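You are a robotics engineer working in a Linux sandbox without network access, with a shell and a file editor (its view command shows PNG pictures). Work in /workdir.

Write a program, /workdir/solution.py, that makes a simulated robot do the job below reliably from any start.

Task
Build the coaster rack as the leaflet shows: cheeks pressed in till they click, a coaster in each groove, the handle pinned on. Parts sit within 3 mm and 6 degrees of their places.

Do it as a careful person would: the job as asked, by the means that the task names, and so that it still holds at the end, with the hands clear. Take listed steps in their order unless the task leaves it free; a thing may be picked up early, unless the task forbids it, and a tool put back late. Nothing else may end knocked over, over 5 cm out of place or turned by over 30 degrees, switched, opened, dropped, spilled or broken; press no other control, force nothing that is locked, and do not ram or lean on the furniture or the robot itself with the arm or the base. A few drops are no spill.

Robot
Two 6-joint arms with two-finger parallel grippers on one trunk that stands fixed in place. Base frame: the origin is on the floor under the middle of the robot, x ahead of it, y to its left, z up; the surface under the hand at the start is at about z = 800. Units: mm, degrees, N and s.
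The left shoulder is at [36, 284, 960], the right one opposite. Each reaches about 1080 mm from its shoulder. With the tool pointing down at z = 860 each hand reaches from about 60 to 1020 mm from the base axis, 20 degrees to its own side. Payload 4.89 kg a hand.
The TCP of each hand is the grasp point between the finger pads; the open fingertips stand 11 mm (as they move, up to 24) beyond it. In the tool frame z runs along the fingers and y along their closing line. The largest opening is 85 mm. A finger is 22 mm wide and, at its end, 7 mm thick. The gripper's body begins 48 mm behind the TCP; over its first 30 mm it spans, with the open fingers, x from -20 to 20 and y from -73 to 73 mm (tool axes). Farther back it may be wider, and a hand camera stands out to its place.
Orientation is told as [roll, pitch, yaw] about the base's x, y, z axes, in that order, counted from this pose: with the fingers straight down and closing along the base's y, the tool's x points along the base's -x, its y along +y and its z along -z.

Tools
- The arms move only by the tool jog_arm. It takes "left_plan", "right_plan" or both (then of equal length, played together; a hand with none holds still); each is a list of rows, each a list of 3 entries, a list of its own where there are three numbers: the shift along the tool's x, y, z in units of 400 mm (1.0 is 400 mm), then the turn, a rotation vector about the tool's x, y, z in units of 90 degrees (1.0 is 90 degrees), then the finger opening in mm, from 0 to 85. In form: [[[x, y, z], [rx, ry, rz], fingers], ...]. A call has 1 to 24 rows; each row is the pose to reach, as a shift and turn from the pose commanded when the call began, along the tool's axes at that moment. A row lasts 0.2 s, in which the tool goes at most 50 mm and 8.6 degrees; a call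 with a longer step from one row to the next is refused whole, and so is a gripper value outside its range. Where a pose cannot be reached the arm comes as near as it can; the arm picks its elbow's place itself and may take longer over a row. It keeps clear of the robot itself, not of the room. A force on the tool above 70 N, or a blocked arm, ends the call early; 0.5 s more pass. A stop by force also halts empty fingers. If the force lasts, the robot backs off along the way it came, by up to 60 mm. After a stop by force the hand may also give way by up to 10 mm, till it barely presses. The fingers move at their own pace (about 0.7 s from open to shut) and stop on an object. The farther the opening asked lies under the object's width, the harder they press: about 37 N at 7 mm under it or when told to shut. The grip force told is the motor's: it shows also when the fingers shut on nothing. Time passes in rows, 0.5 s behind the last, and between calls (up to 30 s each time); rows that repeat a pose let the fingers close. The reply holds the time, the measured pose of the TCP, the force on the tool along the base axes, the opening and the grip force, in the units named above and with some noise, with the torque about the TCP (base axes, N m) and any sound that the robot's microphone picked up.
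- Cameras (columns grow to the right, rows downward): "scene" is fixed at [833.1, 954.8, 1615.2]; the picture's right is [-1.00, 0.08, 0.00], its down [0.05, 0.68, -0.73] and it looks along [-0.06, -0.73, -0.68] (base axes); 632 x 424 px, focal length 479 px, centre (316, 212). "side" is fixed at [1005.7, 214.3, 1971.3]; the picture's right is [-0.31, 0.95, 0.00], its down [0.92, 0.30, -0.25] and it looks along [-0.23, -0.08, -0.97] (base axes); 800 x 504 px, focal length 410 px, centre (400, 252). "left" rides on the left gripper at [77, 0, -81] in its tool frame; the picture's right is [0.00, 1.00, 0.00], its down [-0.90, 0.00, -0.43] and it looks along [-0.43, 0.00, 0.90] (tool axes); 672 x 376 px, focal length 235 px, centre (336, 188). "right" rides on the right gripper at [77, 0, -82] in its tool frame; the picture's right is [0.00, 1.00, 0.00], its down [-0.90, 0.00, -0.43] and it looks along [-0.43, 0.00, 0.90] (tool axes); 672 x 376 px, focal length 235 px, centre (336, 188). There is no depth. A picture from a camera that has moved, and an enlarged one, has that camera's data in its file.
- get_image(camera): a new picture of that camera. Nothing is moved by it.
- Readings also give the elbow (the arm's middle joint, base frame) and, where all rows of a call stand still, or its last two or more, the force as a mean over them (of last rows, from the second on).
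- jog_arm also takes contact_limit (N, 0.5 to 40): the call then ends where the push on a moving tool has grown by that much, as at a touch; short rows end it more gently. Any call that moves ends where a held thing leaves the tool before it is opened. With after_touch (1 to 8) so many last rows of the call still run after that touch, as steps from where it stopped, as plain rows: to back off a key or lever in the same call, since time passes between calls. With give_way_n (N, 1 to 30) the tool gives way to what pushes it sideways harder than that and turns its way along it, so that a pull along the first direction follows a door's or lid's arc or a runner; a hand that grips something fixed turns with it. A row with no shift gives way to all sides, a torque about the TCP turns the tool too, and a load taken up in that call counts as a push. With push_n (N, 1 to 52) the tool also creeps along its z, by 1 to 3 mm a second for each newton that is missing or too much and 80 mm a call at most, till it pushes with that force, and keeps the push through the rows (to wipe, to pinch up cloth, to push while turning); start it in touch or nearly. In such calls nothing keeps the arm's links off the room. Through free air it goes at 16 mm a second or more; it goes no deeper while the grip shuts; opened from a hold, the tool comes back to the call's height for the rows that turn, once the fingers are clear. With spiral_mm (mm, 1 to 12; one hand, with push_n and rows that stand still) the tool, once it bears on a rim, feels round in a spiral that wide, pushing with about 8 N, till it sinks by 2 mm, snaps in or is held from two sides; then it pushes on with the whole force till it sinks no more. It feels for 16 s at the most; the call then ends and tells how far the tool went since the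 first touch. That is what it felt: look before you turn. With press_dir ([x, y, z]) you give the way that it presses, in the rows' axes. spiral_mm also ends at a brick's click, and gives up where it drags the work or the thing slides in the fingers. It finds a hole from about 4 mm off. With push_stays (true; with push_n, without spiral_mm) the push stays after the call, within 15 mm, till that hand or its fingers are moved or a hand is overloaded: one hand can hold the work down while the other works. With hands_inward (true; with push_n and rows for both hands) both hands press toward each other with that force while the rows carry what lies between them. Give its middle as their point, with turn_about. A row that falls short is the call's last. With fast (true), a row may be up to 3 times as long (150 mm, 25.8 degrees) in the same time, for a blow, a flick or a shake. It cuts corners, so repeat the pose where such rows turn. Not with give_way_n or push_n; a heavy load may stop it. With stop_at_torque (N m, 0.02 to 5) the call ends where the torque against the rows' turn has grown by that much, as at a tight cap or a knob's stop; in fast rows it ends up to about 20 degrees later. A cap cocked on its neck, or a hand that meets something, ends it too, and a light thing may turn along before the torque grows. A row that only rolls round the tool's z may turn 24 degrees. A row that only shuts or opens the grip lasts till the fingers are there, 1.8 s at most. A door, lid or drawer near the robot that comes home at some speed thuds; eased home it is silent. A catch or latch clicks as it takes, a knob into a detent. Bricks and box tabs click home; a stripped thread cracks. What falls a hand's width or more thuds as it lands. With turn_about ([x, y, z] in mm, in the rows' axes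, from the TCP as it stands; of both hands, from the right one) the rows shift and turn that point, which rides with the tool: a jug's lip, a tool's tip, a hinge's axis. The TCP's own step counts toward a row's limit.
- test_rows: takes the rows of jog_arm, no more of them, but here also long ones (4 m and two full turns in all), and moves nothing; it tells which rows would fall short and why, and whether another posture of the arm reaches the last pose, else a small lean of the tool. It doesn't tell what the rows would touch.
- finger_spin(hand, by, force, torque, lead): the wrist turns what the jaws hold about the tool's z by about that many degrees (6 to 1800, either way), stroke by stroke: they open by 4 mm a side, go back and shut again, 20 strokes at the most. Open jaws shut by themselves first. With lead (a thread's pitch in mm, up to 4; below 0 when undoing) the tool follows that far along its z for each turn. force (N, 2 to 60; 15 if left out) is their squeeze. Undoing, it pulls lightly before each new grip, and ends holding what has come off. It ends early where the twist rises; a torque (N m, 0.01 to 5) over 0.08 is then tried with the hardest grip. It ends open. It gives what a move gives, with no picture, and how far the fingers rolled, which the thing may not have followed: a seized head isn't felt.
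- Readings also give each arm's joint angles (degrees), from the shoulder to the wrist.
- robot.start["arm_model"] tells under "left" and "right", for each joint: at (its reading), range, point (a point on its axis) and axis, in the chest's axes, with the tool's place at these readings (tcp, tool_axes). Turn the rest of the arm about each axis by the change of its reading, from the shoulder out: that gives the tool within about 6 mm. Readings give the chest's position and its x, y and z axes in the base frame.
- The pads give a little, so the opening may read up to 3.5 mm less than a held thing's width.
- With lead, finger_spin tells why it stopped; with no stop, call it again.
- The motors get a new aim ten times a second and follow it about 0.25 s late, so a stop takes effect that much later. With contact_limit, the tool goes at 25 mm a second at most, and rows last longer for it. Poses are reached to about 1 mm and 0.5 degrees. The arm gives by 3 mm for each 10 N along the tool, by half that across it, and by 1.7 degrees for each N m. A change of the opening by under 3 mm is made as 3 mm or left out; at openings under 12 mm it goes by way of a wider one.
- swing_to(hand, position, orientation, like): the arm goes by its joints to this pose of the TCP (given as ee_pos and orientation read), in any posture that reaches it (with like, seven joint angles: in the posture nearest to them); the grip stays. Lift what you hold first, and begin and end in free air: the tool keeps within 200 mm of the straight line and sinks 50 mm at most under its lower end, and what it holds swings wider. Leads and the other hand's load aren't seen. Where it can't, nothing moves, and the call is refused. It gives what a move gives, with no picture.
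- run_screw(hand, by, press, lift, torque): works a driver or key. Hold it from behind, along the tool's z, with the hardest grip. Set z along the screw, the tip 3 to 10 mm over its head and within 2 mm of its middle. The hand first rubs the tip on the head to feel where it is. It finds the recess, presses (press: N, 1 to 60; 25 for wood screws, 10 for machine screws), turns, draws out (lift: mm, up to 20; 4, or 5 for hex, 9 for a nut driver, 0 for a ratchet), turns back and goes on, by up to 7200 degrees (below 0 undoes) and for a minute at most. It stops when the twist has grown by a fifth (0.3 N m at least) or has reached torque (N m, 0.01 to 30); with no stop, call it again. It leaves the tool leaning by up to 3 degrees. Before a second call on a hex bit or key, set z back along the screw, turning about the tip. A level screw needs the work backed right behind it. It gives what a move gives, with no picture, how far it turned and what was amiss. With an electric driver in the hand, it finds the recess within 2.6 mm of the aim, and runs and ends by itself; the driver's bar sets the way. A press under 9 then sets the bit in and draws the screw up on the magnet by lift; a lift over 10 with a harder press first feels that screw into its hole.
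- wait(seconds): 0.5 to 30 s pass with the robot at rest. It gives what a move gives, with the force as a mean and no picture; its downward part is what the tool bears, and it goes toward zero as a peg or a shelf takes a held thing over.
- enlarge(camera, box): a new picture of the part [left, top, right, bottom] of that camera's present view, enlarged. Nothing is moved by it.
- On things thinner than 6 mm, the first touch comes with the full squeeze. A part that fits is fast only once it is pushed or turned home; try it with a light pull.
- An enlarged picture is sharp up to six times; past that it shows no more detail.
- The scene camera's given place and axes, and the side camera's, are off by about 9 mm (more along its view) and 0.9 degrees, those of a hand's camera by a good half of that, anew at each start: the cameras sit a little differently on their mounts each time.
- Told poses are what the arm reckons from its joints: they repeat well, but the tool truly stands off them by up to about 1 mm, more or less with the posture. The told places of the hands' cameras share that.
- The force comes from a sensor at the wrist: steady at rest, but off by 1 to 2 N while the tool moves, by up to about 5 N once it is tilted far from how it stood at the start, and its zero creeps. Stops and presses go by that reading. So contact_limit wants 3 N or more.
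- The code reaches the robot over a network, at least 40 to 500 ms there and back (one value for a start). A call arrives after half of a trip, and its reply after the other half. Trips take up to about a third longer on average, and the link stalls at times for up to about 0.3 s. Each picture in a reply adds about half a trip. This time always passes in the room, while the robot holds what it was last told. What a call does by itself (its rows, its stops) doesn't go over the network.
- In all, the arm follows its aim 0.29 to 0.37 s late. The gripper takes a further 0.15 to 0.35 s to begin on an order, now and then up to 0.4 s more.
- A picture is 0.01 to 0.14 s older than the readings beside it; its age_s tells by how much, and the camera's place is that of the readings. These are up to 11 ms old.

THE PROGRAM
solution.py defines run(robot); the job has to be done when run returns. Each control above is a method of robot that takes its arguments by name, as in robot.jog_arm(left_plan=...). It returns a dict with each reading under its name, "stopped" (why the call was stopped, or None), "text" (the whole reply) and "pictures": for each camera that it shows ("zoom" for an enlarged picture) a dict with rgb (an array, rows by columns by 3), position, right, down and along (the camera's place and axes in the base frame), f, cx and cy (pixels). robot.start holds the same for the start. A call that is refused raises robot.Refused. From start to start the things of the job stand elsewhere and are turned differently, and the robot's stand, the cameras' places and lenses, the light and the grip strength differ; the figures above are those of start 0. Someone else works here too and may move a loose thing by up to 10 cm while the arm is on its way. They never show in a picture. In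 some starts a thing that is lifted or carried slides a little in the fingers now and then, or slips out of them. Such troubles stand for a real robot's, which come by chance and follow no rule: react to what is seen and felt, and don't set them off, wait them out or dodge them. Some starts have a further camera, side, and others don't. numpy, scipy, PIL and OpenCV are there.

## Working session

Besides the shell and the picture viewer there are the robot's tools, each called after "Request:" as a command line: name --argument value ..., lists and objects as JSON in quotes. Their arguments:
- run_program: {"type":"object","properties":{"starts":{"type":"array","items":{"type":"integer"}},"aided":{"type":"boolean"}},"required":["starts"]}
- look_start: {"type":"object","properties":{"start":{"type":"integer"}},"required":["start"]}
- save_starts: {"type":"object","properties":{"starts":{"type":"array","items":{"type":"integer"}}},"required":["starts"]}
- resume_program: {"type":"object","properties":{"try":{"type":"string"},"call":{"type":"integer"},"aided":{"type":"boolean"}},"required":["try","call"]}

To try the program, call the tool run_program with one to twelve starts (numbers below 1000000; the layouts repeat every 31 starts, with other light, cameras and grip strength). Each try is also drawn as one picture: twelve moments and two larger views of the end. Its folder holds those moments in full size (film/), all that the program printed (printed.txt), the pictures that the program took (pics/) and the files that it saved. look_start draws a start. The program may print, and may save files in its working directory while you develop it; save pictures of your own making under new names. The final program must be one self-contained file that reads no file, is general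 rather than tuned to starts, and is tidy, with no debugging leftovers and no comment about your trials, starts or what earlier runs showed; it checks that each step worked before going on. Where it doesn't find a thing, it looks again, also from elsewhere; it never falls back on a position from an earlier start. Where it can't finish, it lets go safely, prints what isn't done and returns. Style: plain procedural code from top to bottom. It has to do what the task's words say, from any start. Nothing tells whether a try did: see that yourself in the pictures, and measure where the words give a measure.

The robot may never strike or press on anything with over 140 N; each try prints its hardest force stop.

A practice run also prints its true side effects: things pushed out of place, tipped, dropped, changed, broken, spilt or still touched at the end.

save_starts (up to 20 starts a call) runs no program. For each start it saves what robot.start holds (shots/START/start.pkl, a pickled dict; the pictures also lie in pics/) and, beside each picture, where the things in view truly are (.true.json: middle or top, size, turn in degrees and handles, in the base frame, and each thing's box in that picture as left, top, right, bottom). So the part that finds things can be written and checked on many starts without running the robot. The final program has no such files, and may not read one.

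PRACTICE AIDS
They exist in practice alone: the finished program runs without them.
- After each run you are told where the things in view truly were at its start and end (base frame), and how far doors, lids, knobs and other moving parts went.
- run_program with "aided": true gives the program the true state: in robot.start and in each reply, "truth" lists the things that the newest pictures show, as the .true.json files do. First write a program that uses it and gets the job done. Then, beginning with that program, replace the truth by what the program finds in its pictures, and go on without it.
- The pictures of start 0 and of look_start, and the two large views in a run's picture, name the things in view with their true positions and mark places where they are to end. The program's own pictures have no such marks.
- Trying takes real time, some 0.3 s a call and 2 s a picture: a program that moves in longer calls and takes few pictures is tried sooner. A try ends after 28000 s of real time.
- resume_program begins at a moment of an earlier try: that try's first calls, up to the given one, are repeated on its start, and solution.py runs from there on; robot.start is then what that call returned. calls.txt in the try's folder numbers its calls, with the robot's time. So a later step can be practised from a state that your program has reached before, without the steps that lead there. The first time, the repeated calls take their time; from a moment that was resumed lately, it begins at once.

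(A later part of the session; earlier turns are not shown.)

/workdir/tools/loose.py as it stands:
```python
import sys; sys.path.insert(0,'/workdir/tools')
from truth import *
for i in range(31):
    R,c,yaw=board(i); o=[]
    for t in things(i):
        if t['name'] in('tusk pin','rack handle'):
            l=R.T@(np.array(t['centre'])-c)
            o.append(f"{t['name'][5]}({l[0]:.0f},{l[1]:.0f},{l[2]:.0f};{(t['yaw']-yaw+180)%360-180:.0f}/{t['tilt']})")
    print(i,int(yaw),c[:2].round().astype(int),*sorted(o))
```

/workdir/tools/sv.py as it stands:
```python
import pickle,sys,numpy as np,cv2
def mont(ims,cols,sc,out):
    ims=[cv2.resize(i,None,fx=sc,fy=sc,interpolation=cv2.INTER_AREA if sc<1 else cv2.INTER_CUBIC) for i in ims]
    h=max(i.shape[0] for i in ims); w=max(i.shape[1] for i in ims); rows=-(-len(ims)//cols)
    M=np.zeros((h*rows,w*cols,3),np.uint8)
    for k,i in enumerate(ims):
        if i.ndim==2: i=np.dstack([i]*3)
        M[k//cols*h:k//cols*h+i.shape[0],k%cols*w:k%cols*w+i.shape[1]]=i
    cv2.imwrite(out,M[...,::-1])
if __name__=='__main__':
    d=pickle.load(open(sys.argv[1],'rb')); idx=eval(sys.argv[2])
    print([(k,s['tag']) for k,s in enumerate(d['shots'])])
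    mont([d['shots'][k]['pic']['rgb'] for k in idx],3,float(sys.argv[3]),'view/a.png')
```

View /workdir/view/a.png

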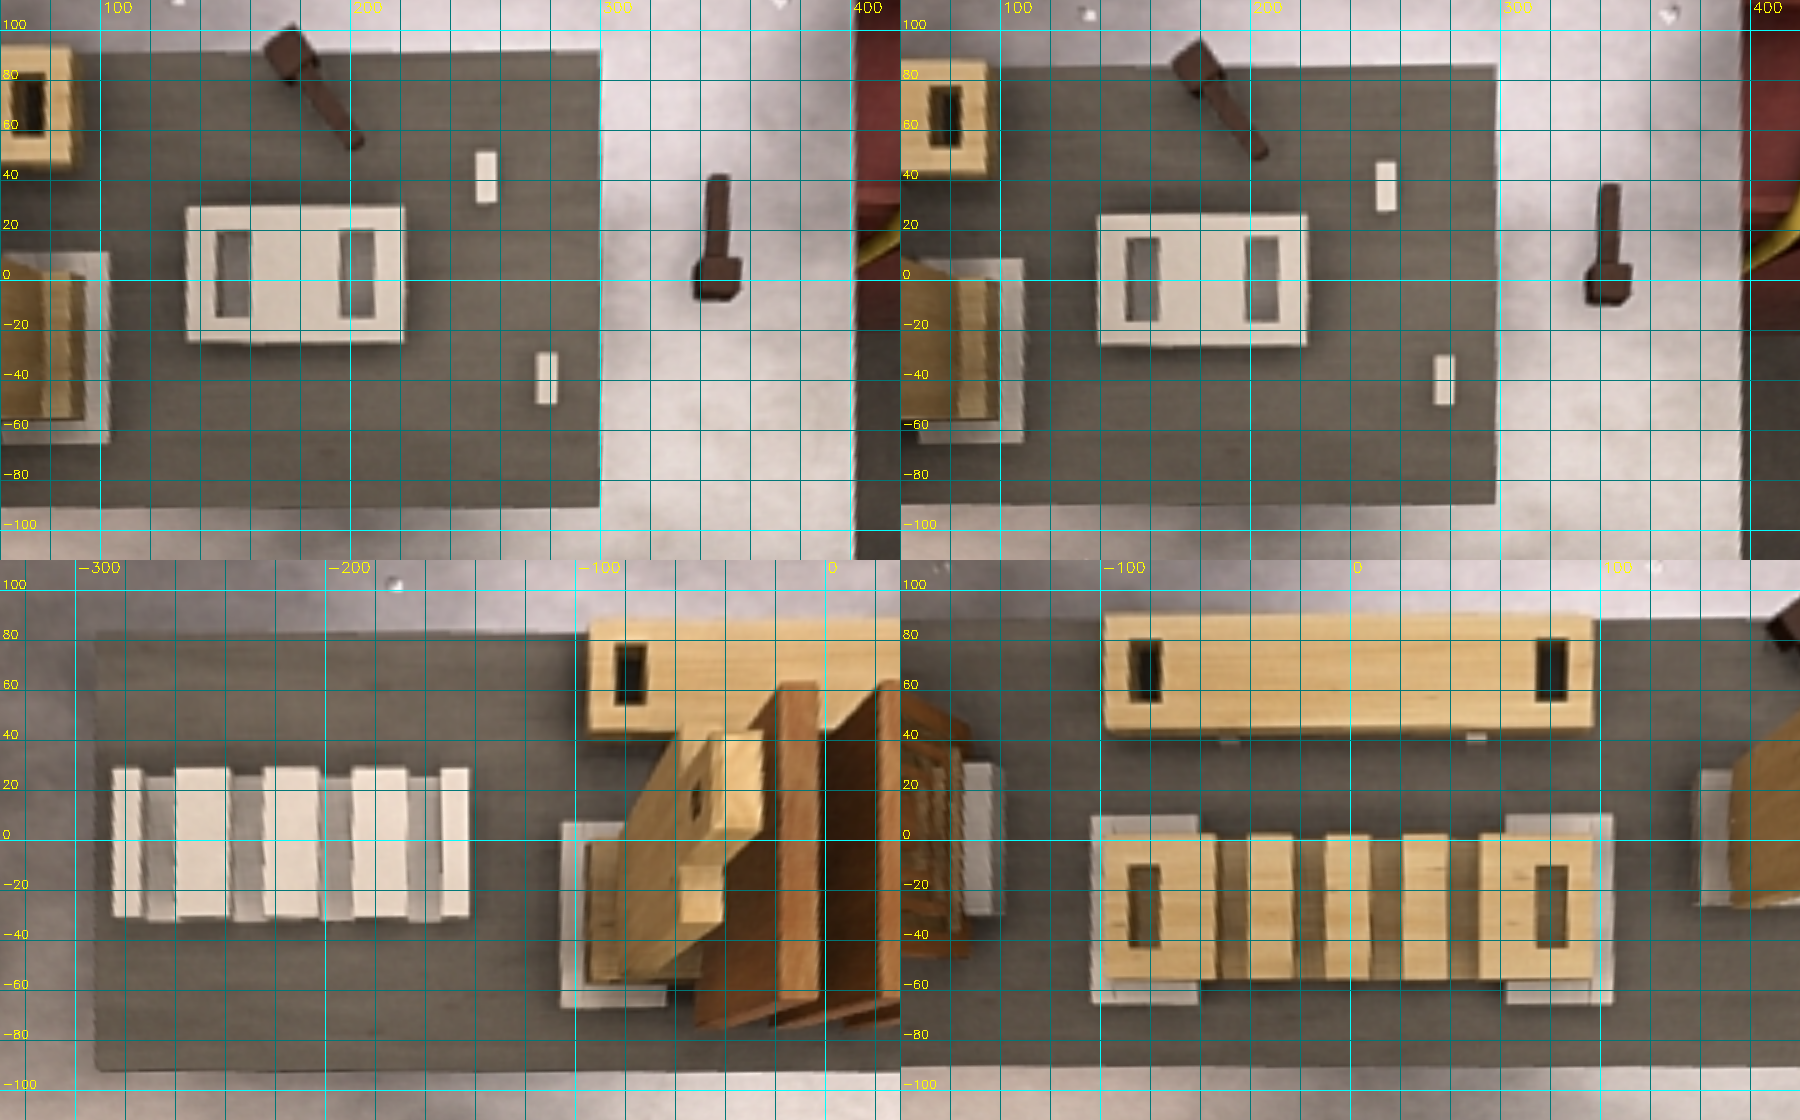

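```bash
cd /workdir && ls && cat src/a_base.py src/b_arm.py
```

```text
cal.pkl
cal0.npy
cloud.npy
ex1.py
ex10.py
ex11.py
ex2.py
ex3.py
ex4.py
ex5.py
ex6.py
ex7.py
ex8.py
ex9.py
lib0.py
lib1.py
lib2.py
pics
runs
shots
solution.py
src
start0
t1.py
tools
view
import itertools
from types import SimpleNamespace

import cv2
import numpy as np
from scipy.spatial.transform import Rotation


# ---------------------------------------------------------------- frames

def frame(x=0, y=0, z=0, yaw=0, pitch=0, roll=0):
    pose = np.eye(4)
    pose[:3, :3] = Rotation.from_euler('xyz', [roll, pitch, yaw], degrees=True).as_matrix()
    pose[:3, 3] = x, y, z
    return pose


def twist(six):
    """The pose of a shift (mm) and a rotation vector (degrees)."""
    pose = np.eye(4)
    pose[:3, :3] = cv2.Rodrigues(np.radians(np.asarray(six[3:], float)))[0]
    pose[:3, 3] = six[:3]
    return pose


def untwist(pose):
    return np.r_[pose[:3, 3], Rotation.from_matrix(pose[:3, :3]).as_rotvec(degrees=True)]


def place(pose, points):
    return np.asarray(points, float) @ pose[:3, :3].T + pose[:3, 3]


def shifted(pose, shift):
    return frame(*shift) @ pose


def gap(a, b):
    """Distance and angle between two poses."""
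    six = untwist(inv(a) @ b)
    return norm(six[:3]), norm(six[3:])


inv, norm = np.linalg.inv, np.linalg.norm
DOWN = frame(pitch=180)
UP = np.array([0., 0., 1.])


# ---------------------------------------------------------------- the arms

def measured(job, side=None):
    side = side or job.side
    roll, pitch, yaw = job.reading[side + '_orientation']
    return frame(*job.reading[side + '_ee_pos'], yaw, pitch, roll) @ DOWN


def arm_chain(job, joints):
    """The tool's pose and each joint's point and axis at these joint angles."""
    model, pose, points, axes = job.arm, job.chest, [], []
    for point, axis, turn in zip(np.array(model['point']), np.array(model['axis']), joints - model['at']):
        points.append(place(pose, point))
        axes.append(pose[:3, :3] @ axis)
        pose = pose @ twist([*point, *(axis * turn)]) @ twist([*-point, 0, 0, 0])
    tool = np.eye(4)
    tool[:3, :3], tool[:3, 3] = np.transpose(model['tool_axes']), model['tcp']
    return pose @ tool, np.array(points), np.array(axes)


def solve_joints(job, pose):
    """Joint angles for a tool pose in the arm's present posture, or None."""
    joints = np.array(job.reading[job.side + '_joint angles'], float)
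    for _ in range(40):
        tool, points, axes = arm_chain(job, joints)
        miss = np.r_[pose[:3, 3] - tool[:3, 3],
                     200 * Rotation.from_matrix(pose[:3, :3] @ tool[:3, :3].T).as_rotvec()]
        if norm(miss) < 1:
            joints[6] = (joints[6] + 180) % 360 - 180
            low, high = np.transpose(job.arm['range'])
            margin = np.minimum(3, high - low)
            return joints if np.all((joints >= low + margin) & (joints <= high - margin)) else None
        slopes = np.c_[np.cross(axes, tool[:3, 3] - points), 200 * axes].T
        change = np.degrees(np.linalg.solve(slopes.T @ slopes + 50 * np.eye(7), slopes.T @ miss))
        joints += np.clip(change, -STRIDE, STRIDE)
    return None


STRIDE = np.array([20, 12, 0, 15, 20, 20, 90])


def between(start, end, step):
    """Evenly spaced poses on the straight way from start to end."""
    six = untwist(inv(start) @ end)
    count = int(max(1, np.ceil(norm(six[:3]) / step), np.ceil(norm(six[3:]) / 8)))
    return [start @ twist(six * k / count) for k in range(1, count + 1)]


def rows_to(start, poses, opening):
    sixes = [untwist(inv(start) @ pose) for pose in poses]
    return [[(six[:3] / 400).tolist(), (six[3:] / 90).tolist(), float(opening)] for six in sixes]


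def jog(job, way, opening=None, step=35, hold=2, free=False, side=None, **options):
    """Moves the tool through the poses of way; tells whether it got to the end.

    Rows count from the commanded pose, so that pose is kept in job.aim. With
    free, the way ends in free air and the aim is drawn toward the reading.
    """
    side = side or job.side
    if opening is not None:
        job.opening[side] = opening
    poses = [job.aim[side]]
    for pose in way:
        poses += between(poses[-1], pose, step)
    poses = poses[1:] + poses[-1:] * hold
    job.heard = ''
    while poses:
        start = job.aim[side]
        count = min(len(poses), 24 if len(poses) <= 24 else 21)
        while gap(start, poses[count - 1])[1] > 150:
            count -= 1
        batch, poses = poses[:count], poses[count:]
        job.reading = job.robot.jog_arm(**{side + '_plan': rows_to(start, batch, job.opening[side])}, **options)
        job.heard += str(job.reading.get('heard') or '')
        now = measured(job, side)
        if job.reading['stopped']:
            line = [fine for a, b in zip([start] + batch, batch) for fine in [a] + between(a, b, .25)]
            job.aim[side] = min(line, key=lambda pose: norm(pose[:3, 3] - now[:3, 3]))
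            return False
        if any('out of reach' in key for key in job.reading):
            job.aim[side] = now
            return False
        job.aim[side] = batch[-1]
    if free:
        error = untwist(inv(job.aim[side]) @ now)
        share = 1 if norm(error[:3]) > 1.3 or norm(error[3:]) > .7 else .4
        job.aim[side] = job.aim[side] @ twist(share * error)
    return True


def set_fingers(job, opening):
    jog(job, [job.aim[job.side]], opening, hold=1)
    return job.reading[job.side + '_gripper_width']


def swing(job, start, end):
    """Poses from start to end that turn the wrist the way its range allows."""
    first, last = solve_joints(job, start), solve_joints(job, end)
    turn = 0
    if first is not None and last is not None:
        turn = (last[6] - first[6]) * job.arm['axis'][6][2] + (last[0] - first[0]) * job.arm['axis'][0][2]
    rest = untwist(inv(start) @ frame(yaw=-turn) @ end)[3:]
    count = int(abs(turn) // 40) + 1
    poses = []
    for share in np.arange(1, count + 1) / count:
        pose = frame(yaw=turn * share) @ start @ twist([0, 0, 0, *(rest * share)])
        pose[:3, 3] = start[:3, 3] + share * (end[:3, 3] - start[:3, 3])
        poses.append(pose)
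    return poses


def lifted(pose, height):
    return shifted(pose, UP * max(0, height - pose[2, 3]))
```

```bash
cd /workdir && cat src/c_shapes.py src/d_see.py
```

```text
# ---------------------------------------------------------------- shapes

def box(x0, x1, y0, y1, z0, z1):
    """A box, as the matrix that maps the cube from -1 to 1 onto it."""
    return frame((x0 + x1) / 2, (y0 + y1) / 2, (z0 + z1) / 2) @ np.diag(
        [abs(x1 - x0) / 2, abs(y1 - y0) / 2, abs(z1 - z0) / 2, 1])


def rectangle(u, v, half_u, half_v):
    return [(u - half_u, v - half_v), (u + half_u, v - half_v), (u + half_u, v + half_v), (u - half_u, v + half_v)]


def mirrored(half):
    return half + [(-u, v) for u, v in half[::-1]]


def prism_edges(outline, axis, half):
    """Edges of an anticlockwise outline drawn out along an axis: two ends and two face normals each."""
    along, edges = np.eye(3)[axis], []
    corners = np.insert(np.array(outline, float), axis, 0, axis=1)
    sides = np.diff(outline, axis=0, append=outline[:1])
    normals = np.insert(sides[:, ::-1] * [1, -1] / norm(sides, axis=1)[:, None], axis, 0, axis=1)
    for i in range(len(outline)):
        j = (i + 1) % len(outline)
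        for out in (along, -along):
            edges.append([corners[i] + half * out, corners[j] + half * out, normals[i], out])
        if sides[i, 0] * sides[j, 1] > sides[i, 1] * sides[j, 0]:
            edges.append([corners[j] - half * along, corners[j] + half * along, normals[i], normals[j]])
    return edges


def hole_edges(outline, axis, level):
    corners = np.insert(np.array(outline, float), axis, level, axis=1)
    out = np.eye(3)[axis] * np.sign(level)
    return [[a, b, out, out] for a, b in zip(corners, np.roll(corners, 1, axis=0))]


def square_bar_edges(profile):
    """Edges of a square bar along x whose half width follows the profile."""
    edges = []
    normals = [np.array([h0 - h1, 0, x1 - x0]) / np.hypot(h0 - h1, x1 - x0)
               for (x0, h0), (x1, h1) in zip(profile, profile[1:])]
    for roll in range(0, 360, 90):
        turn, beside = frame(roll=roll), frame(roll=roll - 90)
        for i, normal in enumerate(normals):
            (x0, h0), (x1, h1) = profile[i:i + 2]
            if x1 > x0:
                edges.append([*place(turn, [(x0, h0, h0), (x1, h1, h1), normal]), place(beside, normal)])
            if i + 1 < len(normals) and np.cross(normal, normals[i + 1])[1] > 0:
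                edges.append(place(turn, [(x1, -h1, h1), (x1, h1, h1), normal, normals[i + 1]]))
    return edges


def shape(edges, boxes):
    return SimpleNamespace(edges=np.array(edges, float), boxes=np.array(boxes))


def combined(members):
    """One shape out of several (shape, pose)."""
    edges = [np.concatenate([place(pose, one.edges[:, :2]), one.edges[:, 2:] @ pose[:3, :3].T], axis=1)
             for one, pose in members]
    return shape(np.concatenate(edges), np.concatenate([pose @ one.boxes for one, pose in members]))


# The parts, each about its middle; the pin about the middle of its head, with its tip toward +x.
FOOT = shape(
    prism_edges(mirrored([(95, -10), (95, 10), (51.5, 10), (51.5, -2), (38.5, -2), (38.5, 10),
                          (21.5, 10), (21.5, -2), (8.5, -2), (8.5, 10)]), 1, 28)
    + hole_edges(rectangle(79, 0, 6.3, 16.3), 2, 10) + hole_edges(rectangle(-79, 0, 6.3, 16.3), 2, 10),
    [box(-95, 95, -28, 28, -10, -2)] + [box(a, b, -28, 28, -3, 10) for a, b in
                                        ((-95, -51.5), (-38.5, -21.5), (-8.5, 8.5), (21.5, 38.5), (51.5, 95))])
CHEEK = shape(
    prism_edges(mirrored([(16, -72), (16, -61), (28, -61), (28, 39), (12, 39), (12, 70.5)]), 0, 6)
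    + hole_edges(rectangle(0, 55.6, 4.5, 4.5), 0, 6) + hole_edges(rectangle(0, 55.6, 4.5, 4.5), 0, -6),
    [box(-6, 6, -28, 28, -61, 39), box(-6, 6, -12, 12, 38, 70.5), box(-6, 6, -16, 16, -72, -60)])
COASTER = shape(prism_edges(rectangle(0, 0, 47.5, 47.5), 0, 6), [box(-6, 6, -47.5, 47.5, -47.5, 47.5)])
HANDLE = shape(
    prism_edges(rectangle(0, 0, 95, 22), 2, 6)
    + [edge for x in (-79, 79) for z in (-6, 6) for edge in hole_edges(rectangle(x, 0, 6.5, 12.5), 2, z)],
    [box(-95, 95, -22, 22, -6, 6)])
PIN = shape(
    square_bar_edges([(-7.5, 0), (-7.5, 7), (-6.5, 8), (6.5, 8), (7.5, 7), (7.5, 4), (41.5, 4), (43.5, 2.3), (43.5, 0)]),
    [box(-6.5, 6.5, -8, 8, -8, 8), box(-7.5, 7.5, -7, 7, -7, 7), box(7, 41.5, -4, 4, -4, 4)])

# The kit as it is delivered, in the frame of its board: x toward the cheeks, y toward the back, z from the bench.
FOOT_HOME = frame(0, -28, 19)
CHEEK_HOMES = [frame(x, 0, 84) for x in (156, 204)]
COASTER_HOMES = [frame(x, 0, 59.5) for x in (-161, -197, -233, -269)]
KIT = combined([(FOOT, FOOT_HOME)] + [(CHEEK, home) for home in CHEEK_HOMES]
               + [(COASTER, home) for home in COASTER_HOMES])
FIXTURES = np.array(
    [box(-300, 300, -92, 92, 0, 9), box(138, 222, -35, 35, 9, 23), box(-287, -143, -35, 35, 9, 23)]
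    + [box(side * 62, side * 103, -64, 8, 9, 17) for side in (-1, 1)]
    + [box(x - 3, x + 3, 42, 86, 9, 16) for x in (-40, 40)])


def finger_reach(opening):
    """How far the fingertips stand beyond the TCP."""
    return np.interp(opening, [24, 44, 55, 70, 85], [24, 22.5, 20, 16.5, 11])


def hand_boxes(opening):
    half, tip = opening / 2, finger_reach(opening)
    links = np.interp(opening, [0, 85], [58, 73])
    boxes = [box(-20, 20, -38, 38, -80, -48), box(-42, 42, -42, 42, -190, -78),
             box(60, 100, -18, 18, -120, -84), box(-60, -36, -15, 15, -125, -80)]
    for side in (-1, 1):
        boxes += [box(-11, 11, side * half, side * (half + 7), tip - 38, tip),
                  box(-11, 11, side * (half + 6), side * (half + 13.5), tip - 40, tip - 6),
                  box(-14, 14, side * (half + 5), side * (half + 31), tip - 60, tip - 39),
                  box(-20, 20, side * 12, side * max(half + 31, (half + 31 + links) / 2), -62, tip - 60),
                  box(-20, 20, side * 12, side * links, -88, -62)]
    return np.array(boxes)


# ---------------------------------------------------------------- seeing

def make_view(picture, tool=None, opening=None):
    """A picture with its camera; tool is the hand's pose where the camera rides on the working hand."""
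    camera = np.eye(4)
    u, _, v = np.linalg.svd(np.transpose([picture['right'], picture['down'], picture['along']]))
    camera[:3, :3], camera[:3, 3] = u @ v, picture['position']
    return SimpleNamespace(rgb=np.asarray(picture['rgb'], np.float32), camera=camera, f=picture['f'],
                           centre=np.array([picture['cx'], picture['cy']]), tool=tool, opening=opening)


def eye(job, view):
    return view.camera if view.tool is None else view.camera @ job.lens


def pixels(view, seen):
    """Array positions (column, row) of points given in the camera's frame."""
    return view.centre - .5 + view.f * seen[..., :2] / np.maximum(seen[..., 2:], 1e-3)


def inside(view, spots, border=0):
    return np.all((spots >= border) & (spots <= np.array(view.rgb.shape[1::-1]) - 1 - border), axis=-1)


def sample(image, spots):
    flat = spots.reshape(len(spots), -1, 2).astype(np.float32)
    values = cv2.remap(image, flat[..., 0], flat[..., 1], cv2.INTER_LINEAR, borderMode=cv2.BORDER_REPLICATE)
    return values.reshape(spots.shape[:-1] + image.shape[2:])


def hidden(points, origin, boxes):
    """Which points one of the boxes hides from origin."""
    mask = np.zeros(len(points), bool)
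    for cube, half in zip(inv(boxes), norm(boxes[:, :3, :3], axis=1)):
        start = place(cube, points)
        ray = place(cube, origin) - start + 1e-9
        near, far = (.3 / half - 1 - start) / ray, (1 - .3 / half - start) / ray
        mask |= np.maximum(np.minimum(near, far).max(1), 0) < np.minimum(np.maximum(near, far).min(1), 1)
    return mask


def edge_points(job, view, model, pose, blockers):
    """Points on the model's edges that the view shows: place, direction, edge number, whether on the outline."""
    camera = eye(job, view)
    a, b, normal1, normal2 = model.edges.transpose(1, 0, 2)
    sight = place(inv(pose), camera[:3, 3]) - (a + b) / 2
    distance = norm(sight, axis=1)
    facing = np.array([(normal1 * sight).sum(1), (normal2 * sight).sum(1)]) / distance
    length = norm(np.cross(b - a, sight), axis=1) / distance ** 2 * view.f
    counts = np.where(facing.max(0) > .03, np.minimum(length // 7, 40), 0).astype(int)
    number = np.repeat(np.arange(len(counts)), counts)
    share = (np.arange(len(number)) - np.repeat(np.cumsum(counts) - counts, counts) + 1) / (counts[number] + 1)
    points = a[number] + share[:, None] * (b - a)[number]
    world = place(pose, points)
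    keep = inside(view, pixels(view, place(inv(camera) @ pose, points)), 5)
    boxes = [pose @ model.boxes, blockers]
    if view.tool is not None:
        boxes.append(view.tool @ hand_boxes(view.opening))
    keep[keep] = ~hidden(world[keep], camera[:3, 3], np.concatenate(boxes))
    direction = (b - a) / norm(b - a, axis=1)[:, None]
    return points[keep], direction[number[keep]], number[keep], (facing.min(0) < .03)[number[keep]]


def find_edges(view, spots, across, reach):
    """Searches up to reach pixels across each spot for a step in colour: its offset and its strength."""
    offsets = np.arange(-np.ceil(reach) - 2, np.ceil(reach) + 2.1, .5)
    along = across[:, ::-1] * [1, -1]
    grid = (spots[:, None, None] + offsets[:, None, None] * across[:, None, None]
            + np.arange(-2, 3)[:, None] * along[:, None, None])
    profile = np.sqrt(sample(view.rgb, grid).mean(2) + 16)
    step = norm(profile[:, 3:] - profile[:, :-3], axis=2)
    offsets = offsets[:-3] + .75
    peak = (step[:, 1:-1] >= step[:, :-2]) & (step[:, 1:-1] > step[:, 2:]) & (abs(offsets[1:-1]) <= reach + .5)
    merit = peak * np.sqrt(step[:, 1:-1]) * np.exp(-.5 * (offsets[1:-1] / reach) ** 2)
    best, row = merit.argmax(1) + 1, np.arange(len(spots))
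    before, top, after = step[row, best - 1], step[row, best], step[row, best + 1]
    offset = offsets[best] + .25 * (before - after) / np.minimum(before - 2 * top + after, -1e-6)
    return offset, np.where(merit.max(1) > 0, top, 0)


def fit(job, views, model, pose, play, reaches, blockers, pivot=None, lens_play=1e-4):
    """Draws the model's pose onto the edges in the views.

    play is how far the pose may be off (mm and degrees along pivot's axes) and
    reaches how far to search in each round (mm). With lens_play the camera's
    seat on the hand is corrected as well. Returns the pose and the share of
    the model's visible edges that the pictures bear out.
    """
    pivot = pose if pivot is None else pivot
    carried, lens = inv(pivot) @ pose, job.lens
    stiffness = np.diag(1 / np.r_[play, np.ones(6) * lens_play] ** 2)
    change, support = np.zeros(12), 0
    for reach in reaches:
        slopes, misses, weights, limits, borne = [], [], [], [], []
        for view in views:
            points, directions, number, outline = edge_points(job, view, model, pose, blockers)
            if len(points) < 3:
                continue
            to_camera = inv(eye(job, view)) @ pose
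            seen = place(to_camera, points)
            spots = pixels(view, seen)
            along = pixels(view, place(to_camera, points + .1 * directions)) - spots
            across = along[:, ::-1] * [-1, 1] / norm(along, axis=1)[:, None]
            scale = view.f / seen[:, 2]
            span = max(2., reach * np.median(scale))
            offset, strength = find_edges(view, spots, across, span)
            pull = scale[:, None] * np.c_[across, -(across * seen[:, :2]).sum(1) / seen[:, 2]]
            on_pivot = pull @ (to_camera @ inv(carried))[:3, :3]
            slopes.append(np.c_[on_pivot, np.radians(np.cross(place(carried, points), on_pivot)),
                                -pull, -np.radians(np.cross(seen, pull))])
            noise = .3 + .15 * scale
            crowd = np.maximum(1, np.bincount(number)[number] / 3) ** .8
            clear = np.clip(strength / .35 - .5, 0, 1)
            misses.append(offset)
            weights.append(clear * np.where(outline, 1, .5) / noise ** 2 / crowd)
            limits.append(np.maximum(noise, span / 4))
            borne.append(np.c_[clear * (abs(offset) < 2 * noise), np.where(outline, 1, .3)])
        if not slopes:
            return pose, 0
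        slopes, misses, weights, limits, borne = map(np.concatenate, (slopes, misses, weights, limits, borne))
        support = borne[:, 0] @ borne[:, 1] / (borne[:, 1].sum() + 3)
        step = np.zeros(12)
        for spread in (3, 2, 1, 1, 1):
            trust = weights / (1 + ((misses - slopes @ step) / (spread * limits)) ** 2) ** 2
            step = np.linalg.solve(slopes.T @ (slopes * trust[:, None]) + stiffness,
                                   slopes.T @ (trust * misses) - stiffness @ change)
        change += step
        pose, job.lens = pivot @ twist(change[:6]) @ carried, lens @ twist(change[6:])
    return pose, support
```

```bash
cd /workdir && cat tools/off.py t1.py tools/truth.py; ls runs | tr '\n' ' '
```

```text
import pickle,sys,glob,time
sys.path.insert(0,'/workdir/tools')
from sv import mont
import truth as TR
for f in sorted(glob.glob('/workdir/src/[a-y]_*.py')): exec(compile(open(f).read(),f,'exec'))
np.set_printoptions(suppress=True,linewidth=220,precision=2)
SURVEYS=sorted(glob.glob('/workdir/runs/01[45]_start*/survey.pkl'))
def load(f):
    d=pickle.load(open(f,'rb')); d['n']=int(f.split('start')[1].split('/')[0])
    for s in d['shots']: s['view']=make_view(s['pic'],s['tool'],s['width'])
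    return d
def tagged(d,*tags): return [s['view'] for s in d['shots'] if s['tag'] in tags]
def draw(job,view,model,pose,blockers=np.zeros((0,4,4)),k=1,im=None,col=(255,0,255)):
    if im is None: im=cv2.resize(np.clip(view.rgb,0,255).astype(np.uint8),None,fx=k,fy=k,interpolation=cv2.INTER_CUBIC)
    p=edge_points(job,view,model,pose,blockers)[0]
    for u in pixels(view,place(inv(eye(job,view))@pose,p)): cv2.circle(im,tuple((((u+.5)*k-.5)*8).astype(int)),7,col,-1,cv2.LINE_AA,3)
    return im
exec(open('tools/off.py').read())
cal={}
for f in SURVEYS:
    d=load(f); K=d['K']; out=[]
    for tags in (('over','cal'),('over','cal','cal2')):
        job=SimpleNamespace(lens=np.eye(4)); t=time.time()
        P,s=fit(job,tagged(d,*tags),KIT,K,[10,10,10,.03,.03,2],(10,8,6,4,3,2,1.5,1),K@FIXTURES,lens_play=np.array([5,5,5,.7,.7,.7]))
        out+=[untwist(inv(K)@P)[[0,1,2,5]],untwist(job.lens),round(s,2)]
    print(d['n'],*out,round(time.time()-t,1)); cal[d['n']]=(P,job.lens)
pickle.dump(cal,open('cal.pkl','wb'))
# top-down maps of the emptied kit
d=load(SURVEYS[0]); P,job.lens=cal[d['n']]; v=tagged(d,'end'); ims=[]
for view,h,x0,x1 in ((v[2],9,60,420),(v[2],23,60,420),(v[0],23,-330,30),(tagged(d,'over')[1],16,-180,180)):
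    X,Y=np.meshgrid(np.arange(x0,x1,.4),np.arange(160,-160,-.4)); g=place(P,np.stack([X,Y,X*0+h],-1))
    im=sample(view.rgb,pixels(view,place(inv(eye(job,view)),g))).astype(np.uint8)
    for x in range(-320,420,20):
        cv2.line(im,(int((x-x0)/.4),0),(int((x-x0)/.4),800),(0,255,255) if x%100==0 else (0,120,120),1); cv2.putText(im,str(x),(int((x-x0)/.4)+2,12),0,.4,(255,255,0))
    for y in range(-160,160,20):
        cv2.line(im,(0,int((160-y)/.4)),(900,int((160-y)/.4)),(0,255,255) if y%100==0 else (0,120,120),1); cv2.putText(im,str(y),(2,int((160-y)/.4)-2),0,.4,(255,255,0))
    ims.append(im[120:680])
    for x in range(-300,420,100): cv2.putText(ims[-1],str(x),(int((x-x0)/.4)+2,12),0,.5,(255,255,0))
mont(ims,2,1,'view/a.png')
import pickle, json, glob, numpy as np
def things(i):
    th=[]
    for f in sorted(glob.glob(f'/workdir/shots/{i%31}/pics/*.true.json')):
        for t in json.load(open(f))['things']:
            t=dict(t); t.pop('box',None)
            if t not in th: th.append(t)
    return th
def board(i):
    th=things(i)
    ch=[t for t in th if t['name']=='rack cheek']; co=[t for t in th if t['name']=='oiled coaster']
    a=np.radians(ch[0]['yaw']); R=np.array([[np.cos(a),-np.sin(a),0],[np.sin(a),np.cos(a),0],[0,0,1]])
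    c=(np.sum([t['centre'] for t in ch+co],0)-R@[156+204-161-197-233-269,0,0])/6; c[2]=800
    return R,c,ch[0]['yaw']
003_start0 004_start0 005_start0 006_start0 007_start0 008_start0 009_start0 010_start0 011_start0 012_start1 013_start1 014_start32 014_start34 014_start36 015_start31 015_start33 015_start35 015_start39 015_start42 015_start44 015_start46 015_start49 015_start51 015_start52 015_start55 015_start61 016_start31 016_start44 016_start55 017_start55 
```

View /workdir/start0/pics/000_scene.png

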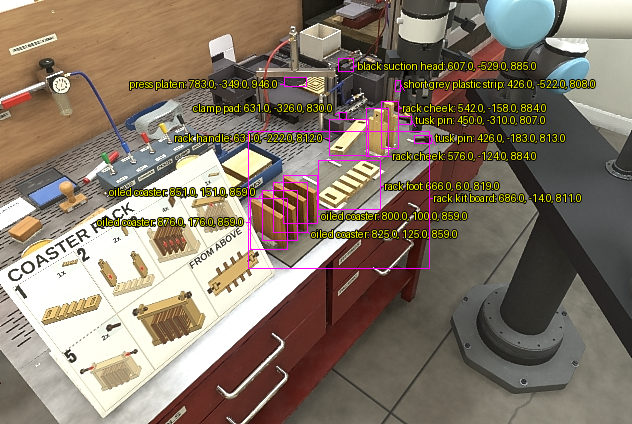

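```bash
cd /workdir && cat ex9.py tools/sv.py; python3 tools/loose.py
```

```text
import pickle
np.set_printoptions(suppress=True,linewidth=200,precision=1)
import builtins
LOG=open('log.txt','w')
def print(*a):
    builtins.print(*a,file=LOG,flush=True)
    if a[0] in('NOT OK','LOST'): builtins.print(*a)
def proj(c,P):
    d=np.asarray(P,float)-c['position']; z=d@c['along']
    return np.stack([c['cx']+c['f']*(d@c['right'])/z,c['cy']+c['f']*(d@c['down'])/z],-1)
def run(robot):
    st=robot.start
    job=SimpleNamespace(robot=robot,reading=st,side='left',aim={},opening={'left':85,'right':85},arm=st['arm_model']['left'],chest=frame(*st['chest position']))
    for s in ('left','right'): job.aim[s]=measured(job,s)
    th=st['truth']; ch=[t for t in th if t['name']=='rack cheek']; co=[t for t in th if t['name']=='oiled coaster']
    yaw=(ch+co)[0]['yaw']; Rb=frame(yaw=yaw)
    if len(ch+co)==6: c=(np.sum([t['centre'] for t in ch+co],0)-place(Rb,[156+204-161-197-233-269,0,0]))/6
    else: c=np.array([t for t in th if t['name']=='rack kit board'][0]['centre'])
    K=frame(c[0],c[1],800,yaw)
    out=[]
    cam0=st['pictures']['left']; T0=measured(job)
    mount=inv(T0)@np.r_[np.c_[cam0['right'],cam0['down'],cam0['along'],cam0['position']],[[0,0,0,1]]]
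    def shot(tag,target=None,k=1):
        if target is None:
            r=robot.get_image(camera='left'); z=r['pictures']['left']; job.truth=r.get('truth')
        else:
            C=measured(job)@mount; c=dict(position=C[:3,3],right=C[:3,0],down=C[:3,1],along=C[:3,2],f=cam0['f'],cx=336,cy=188)
            hw=np.array([336,188.]); u=np.clip(proj(c,place(K,target)),hw/k,2*hw-hw/k)
            r=robot.enlarge(camera='left',box=[int(v) for v in (*(u-hw/k),*(u+hw/k))]); z=r['pictures']['zoom']
        out.append(dict(tag=tag,tool=measured(job),width=job.reading['left_gripper_width'],pic=z,truth=r.get('truth')))
    def travel(T,h=1090,**kw):
        a=lifted(job.aim['left'],h); b=lifted(T,h)
        ok=jog(job,[a]+swing(job,a,b)+[T],free=True,**kw)
        if not ok: print('NOT OK',job.reading['t'],[(k,v) for k,v in job.reading.items() if k.startswith(('left hand','right hand','stopped'))])
    def tr(tag,names=('cheek','oiled','tusk','handle','foot')):
        print(tag,job.reading['t'],'; '.join(f"{t['name'].split()[-1][:4]} {place(inv(K),t['centre']).round().astype(int).tolist()} {(t['yaw']-yaw+180)%360-180:.0f}/{t['tilt']}" for t in job.reading.get('truth',[]) if any(n in t['name'] for n in names)))
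    tr('start')
    def vp(target,psi,lean,dist):
        R=K@frame(*target,psi,lean)@DOWN
        return R@frame(-77+dist*.122,0,81-dist*.993)
    def over(x):
        for lean,d in ((0,365),(-8,365),(-16,365),(-24,365)):
            T=vp([x,-10,10],90,lean,d)
            if solve_joints(job,T) is not None and solve_joints(job,T)[3]>14: return T
        print('no view'); return T
    a=lifted(job.aim['right'],1180)
    jog(job,[a,frame(160,-230,1180)@DOWN],side='right')
    jog(job,[lifted(job.aim['left'],1130)])
    for x in (-150,40,250):
        travel(over(x),1030); shot('over')
        shot('over2',[x+(60 if x>0 else -20),10,10],1.6)
    for psi,lean,d in ((0,-25,300),(180,-25,300),(90,0,260)):
        travel(vp([0,-28,29],psi,lean,d),1030); shot('cal'); shot('cal2',[0,-28,29],2)
    G=lambda x,y,z: K@frame(x,y,z,90)@DOWN
    def log(tag): print(tag,job.reading['t'],place(inv(K),measured(job)[:3,3]),job.reading['left_gripper_width'],job.reading['left_grip_force'],job.heard,(job.reading['stopped'] or '')[:120])
    for x0,x1 in ((156,-79),(204,79)):
        travel(G(x0,0,200),1030,opening=26); shot('cheek hover',[x0,0,110],1.5)
        jog(job,[G(x0,0,143)],step=25); set_fingers(job,0); log('grip')
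        ok=jog(job,[G(x0,0,185),G(x1,-28,185),G(x1,-28,168)],free=True,step=25); log('above'); shot('cheek held'); shot('cheek held2',[x1,-45,70],2)
        if not ok or job.reading['left_gripper_width']<5: tr('LOST'); break
        jog(job,[G(x1,-28,146)],step=3,contact_limit=5); log('touch')
        jog(job,[G(x1,-28,139)],step=1); log('press')
        jog(job,[G(x1,-28,149)]); set_fingers(job,26); jog(job,[G(x1,-28,200)],free=True)
    else:
      C=lambda x,y,z: K@frame(x,y-31,85+z,0,0,12)@frame(0,0,24,90)@DOWN
      for x0,x1 in ((-161,45),(-197,15),(-233,-15),(-269,-45)):
        travel(C(x0,0,50),1030,opening=22); shot('coaster hover',[x0,-10,90],1.5)
        jog(job,[C(x0,0,0)],step=20); set_fingers(job,0); log('grip')
        ok=jog(job,[C(x0,0,165),C(x1,-28,165),C(x1,-28,25)],free=True,step=25); log('above'); shot('coaster held'); shot('coaster held2',[x1,-60,70],2)
        if not ok or job.reading['left_gripper_width']<5: tr('LOST'); break
        jog(job,[C(x1,-28,2)],step=3,contact_limit=5); log('touch')
        set_fingers(job,17); jog(job,[C(x1,-28,110)],free=True)
    for x in (-150,40,250):
        travel(over(x),1030,opening=85); shot('end')
    job.reading=dict(job.reading,truth=job.truth); tr('end')
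    pickle.dump(dict(K=K,start=st,shots=out),open('survey.pkl','wb'))
import pickle,sys,numpy as np,cv2
def mont(ims,cols,sc,out):
    ims=[cv2.resize(i,None,fx=sc,fy=sc,interpolation=cv2.INTER_AREA if sc<1 else cv2.INTER_CUBIC) for i in ims]
    h=max(i.shape[0] for i in ims); w=max(i.shape[1] for i in ims); rows=-(-len(ims)//cols)
    M=np.zeros((h*rows,w*cols,3),np.uint8)
    for k,i in enumerate(ims):
        if i.ndim==2: i=np.dstack([i]*3)
        M[k//cols*h:k//cols*h+i.shape[0],k%cols*w:k%cols*w+i.shape[1]]=i
    cv2.imwrite(out,M[...,::-1])
if __name__=='__main__':
    d=pickle.load(open(sys.argv[1],'rb')); idx=eval(sys.argv[2])
    print([(k,s['tag']) for k,s in enumerate(d['shots'])])
    mont([d['shots'][k]['pic']['rgb'] for k in idx],3,float(sys.argv[3]),'view/a.png')
0 -135 [686 -14] h(186,108,12;-169/9) p(303,-64,13;-31/11) p(376,42,7;-84/7)
1 -135 [756  57] h(0,65,22;0/0) p(188,72,16;127/7) p(347,18,7;-92/7)
2 -135 [686 -85] h(11,-101,13;-3/15) p(271,59,17;24/0) p(311,-92,12;147/21)
3 -90 [395 425] h(-203,111,12;6/10) p(197,83,15;-76/10) p(281,106,7;170/90)
4 -135 [756  56] h(5,83,22;-19/0) p(267,-125,7;28/90) p(269,105,11;124/8)
5 -90 [445 525] h(0,64,22;0/0) p(232,-65,16;-49/7) p(344,6,7;-114/7)
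6 -135 [721 -49] h(-0,65,22;0/0) p(167,58,16;159/7) p(288,-5,16;-137/7)
7 -135 [686 -85] h(6,84,22;-159/0) p(292,-71,16;-108/7) p(372,93,7;-104/7)
8 -90 [445 425] h(58,106,16;-15/19) p(208,81,15;-82/10) p(272,99,12;124/10)
9 -135 [756 -14] h(-0,64,22;0/0) p(355,31,7;-111/7) p(75,-105,7;10/7)
10 -90 [445 525] h(0,64,22;0/0) p(237,-55,16;-102/7) p(269,100,12;-92/21)
11 -90 [445 525] h(-45,60,22;176/0) p(151,-70,16;87/7) p(319,79,11;-166/18)
12 -135 [686 -14] h(-18,45,22;-5/0) p(262,-83,15;56/9) p(354,53,7;-149/7)
13 -135 [721  21] h(87,107,14;179/23) p(321,2,11;-170/17) p(58,-91,15;27/10)
14 -135 [756 -14] h(-0,64,22;0/0) p(148,-111,11;69/18) p(283,93,15;-22/11)
15 -135 [686 -14] h(48,100,16;0/30) p(272,-101,11;-29/90) p(301,141,7;-105/7)
16 -135 [721 -50] h(-102,104,17;173/11) p(269,-71,16;4/7) p(359,18,7;51/7)
17 -135 [756 -14] h(19,44,22;-1/0) p(223,-74,16;-104/7) p(282,-4,16;52/7)
18 -90 [395 475] h(0,64,22;0/0) p(214,70,16;127/7) p(305,94,9;131/126)
19 -135 [686 -14] h(-31,81,22;174/0) p(230,-83,16;-135/7) p(350,76,7;-141/7)
20 -90 [445 475] h(85,99,17;-21/17) p(198,-110,7;1/90) p(355,37,7;58/7)
21 -90 [445 525] h(203,65,17;1/6) p(147,-111,11;129/19) p(351,11,7;63/7)
22 -135 [721 -50] h(-25,78,22;-156/0) p(-11,-99,12;-99/10) p(278,-16,16;162/7)
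23 -135 [756  56] h(-22,83,22;172/0) p(199,98,12;100/10) p(363,10,7;-89/7)
24 -90 [445 525] h(138,112,12;-7/10) p(288,116,7;-33/90) p(93,-116,7;-179/90)
25 -135 [686 -14] h(-59,86,22;178/4) p(350,28,7;-89/7) p(98,-107,7;4/7)
26 -135 [721  21] h(-0,64,22;0/0) p(190,79,16;164/7) p(331,-5,7;150/90)
27 -135 [721  21] h(-26,57,22;171/0) p(233,91,14;-102/16) p(351,71,7;-34/7)
28 -135 [721 -49] h(27,83,22;177/0) p(230,-17,16;91/7) p(329,38,7;82/7)
29 -135 [650 -50] h(105,109,13;166/8) p(116,-101,12;103/21) p(312,35,11;20/8)
30 -90 [445 475] h(-39,102,15;0/27) p(276,-20,16;-26/7) p(352,6,7;39/7)
```

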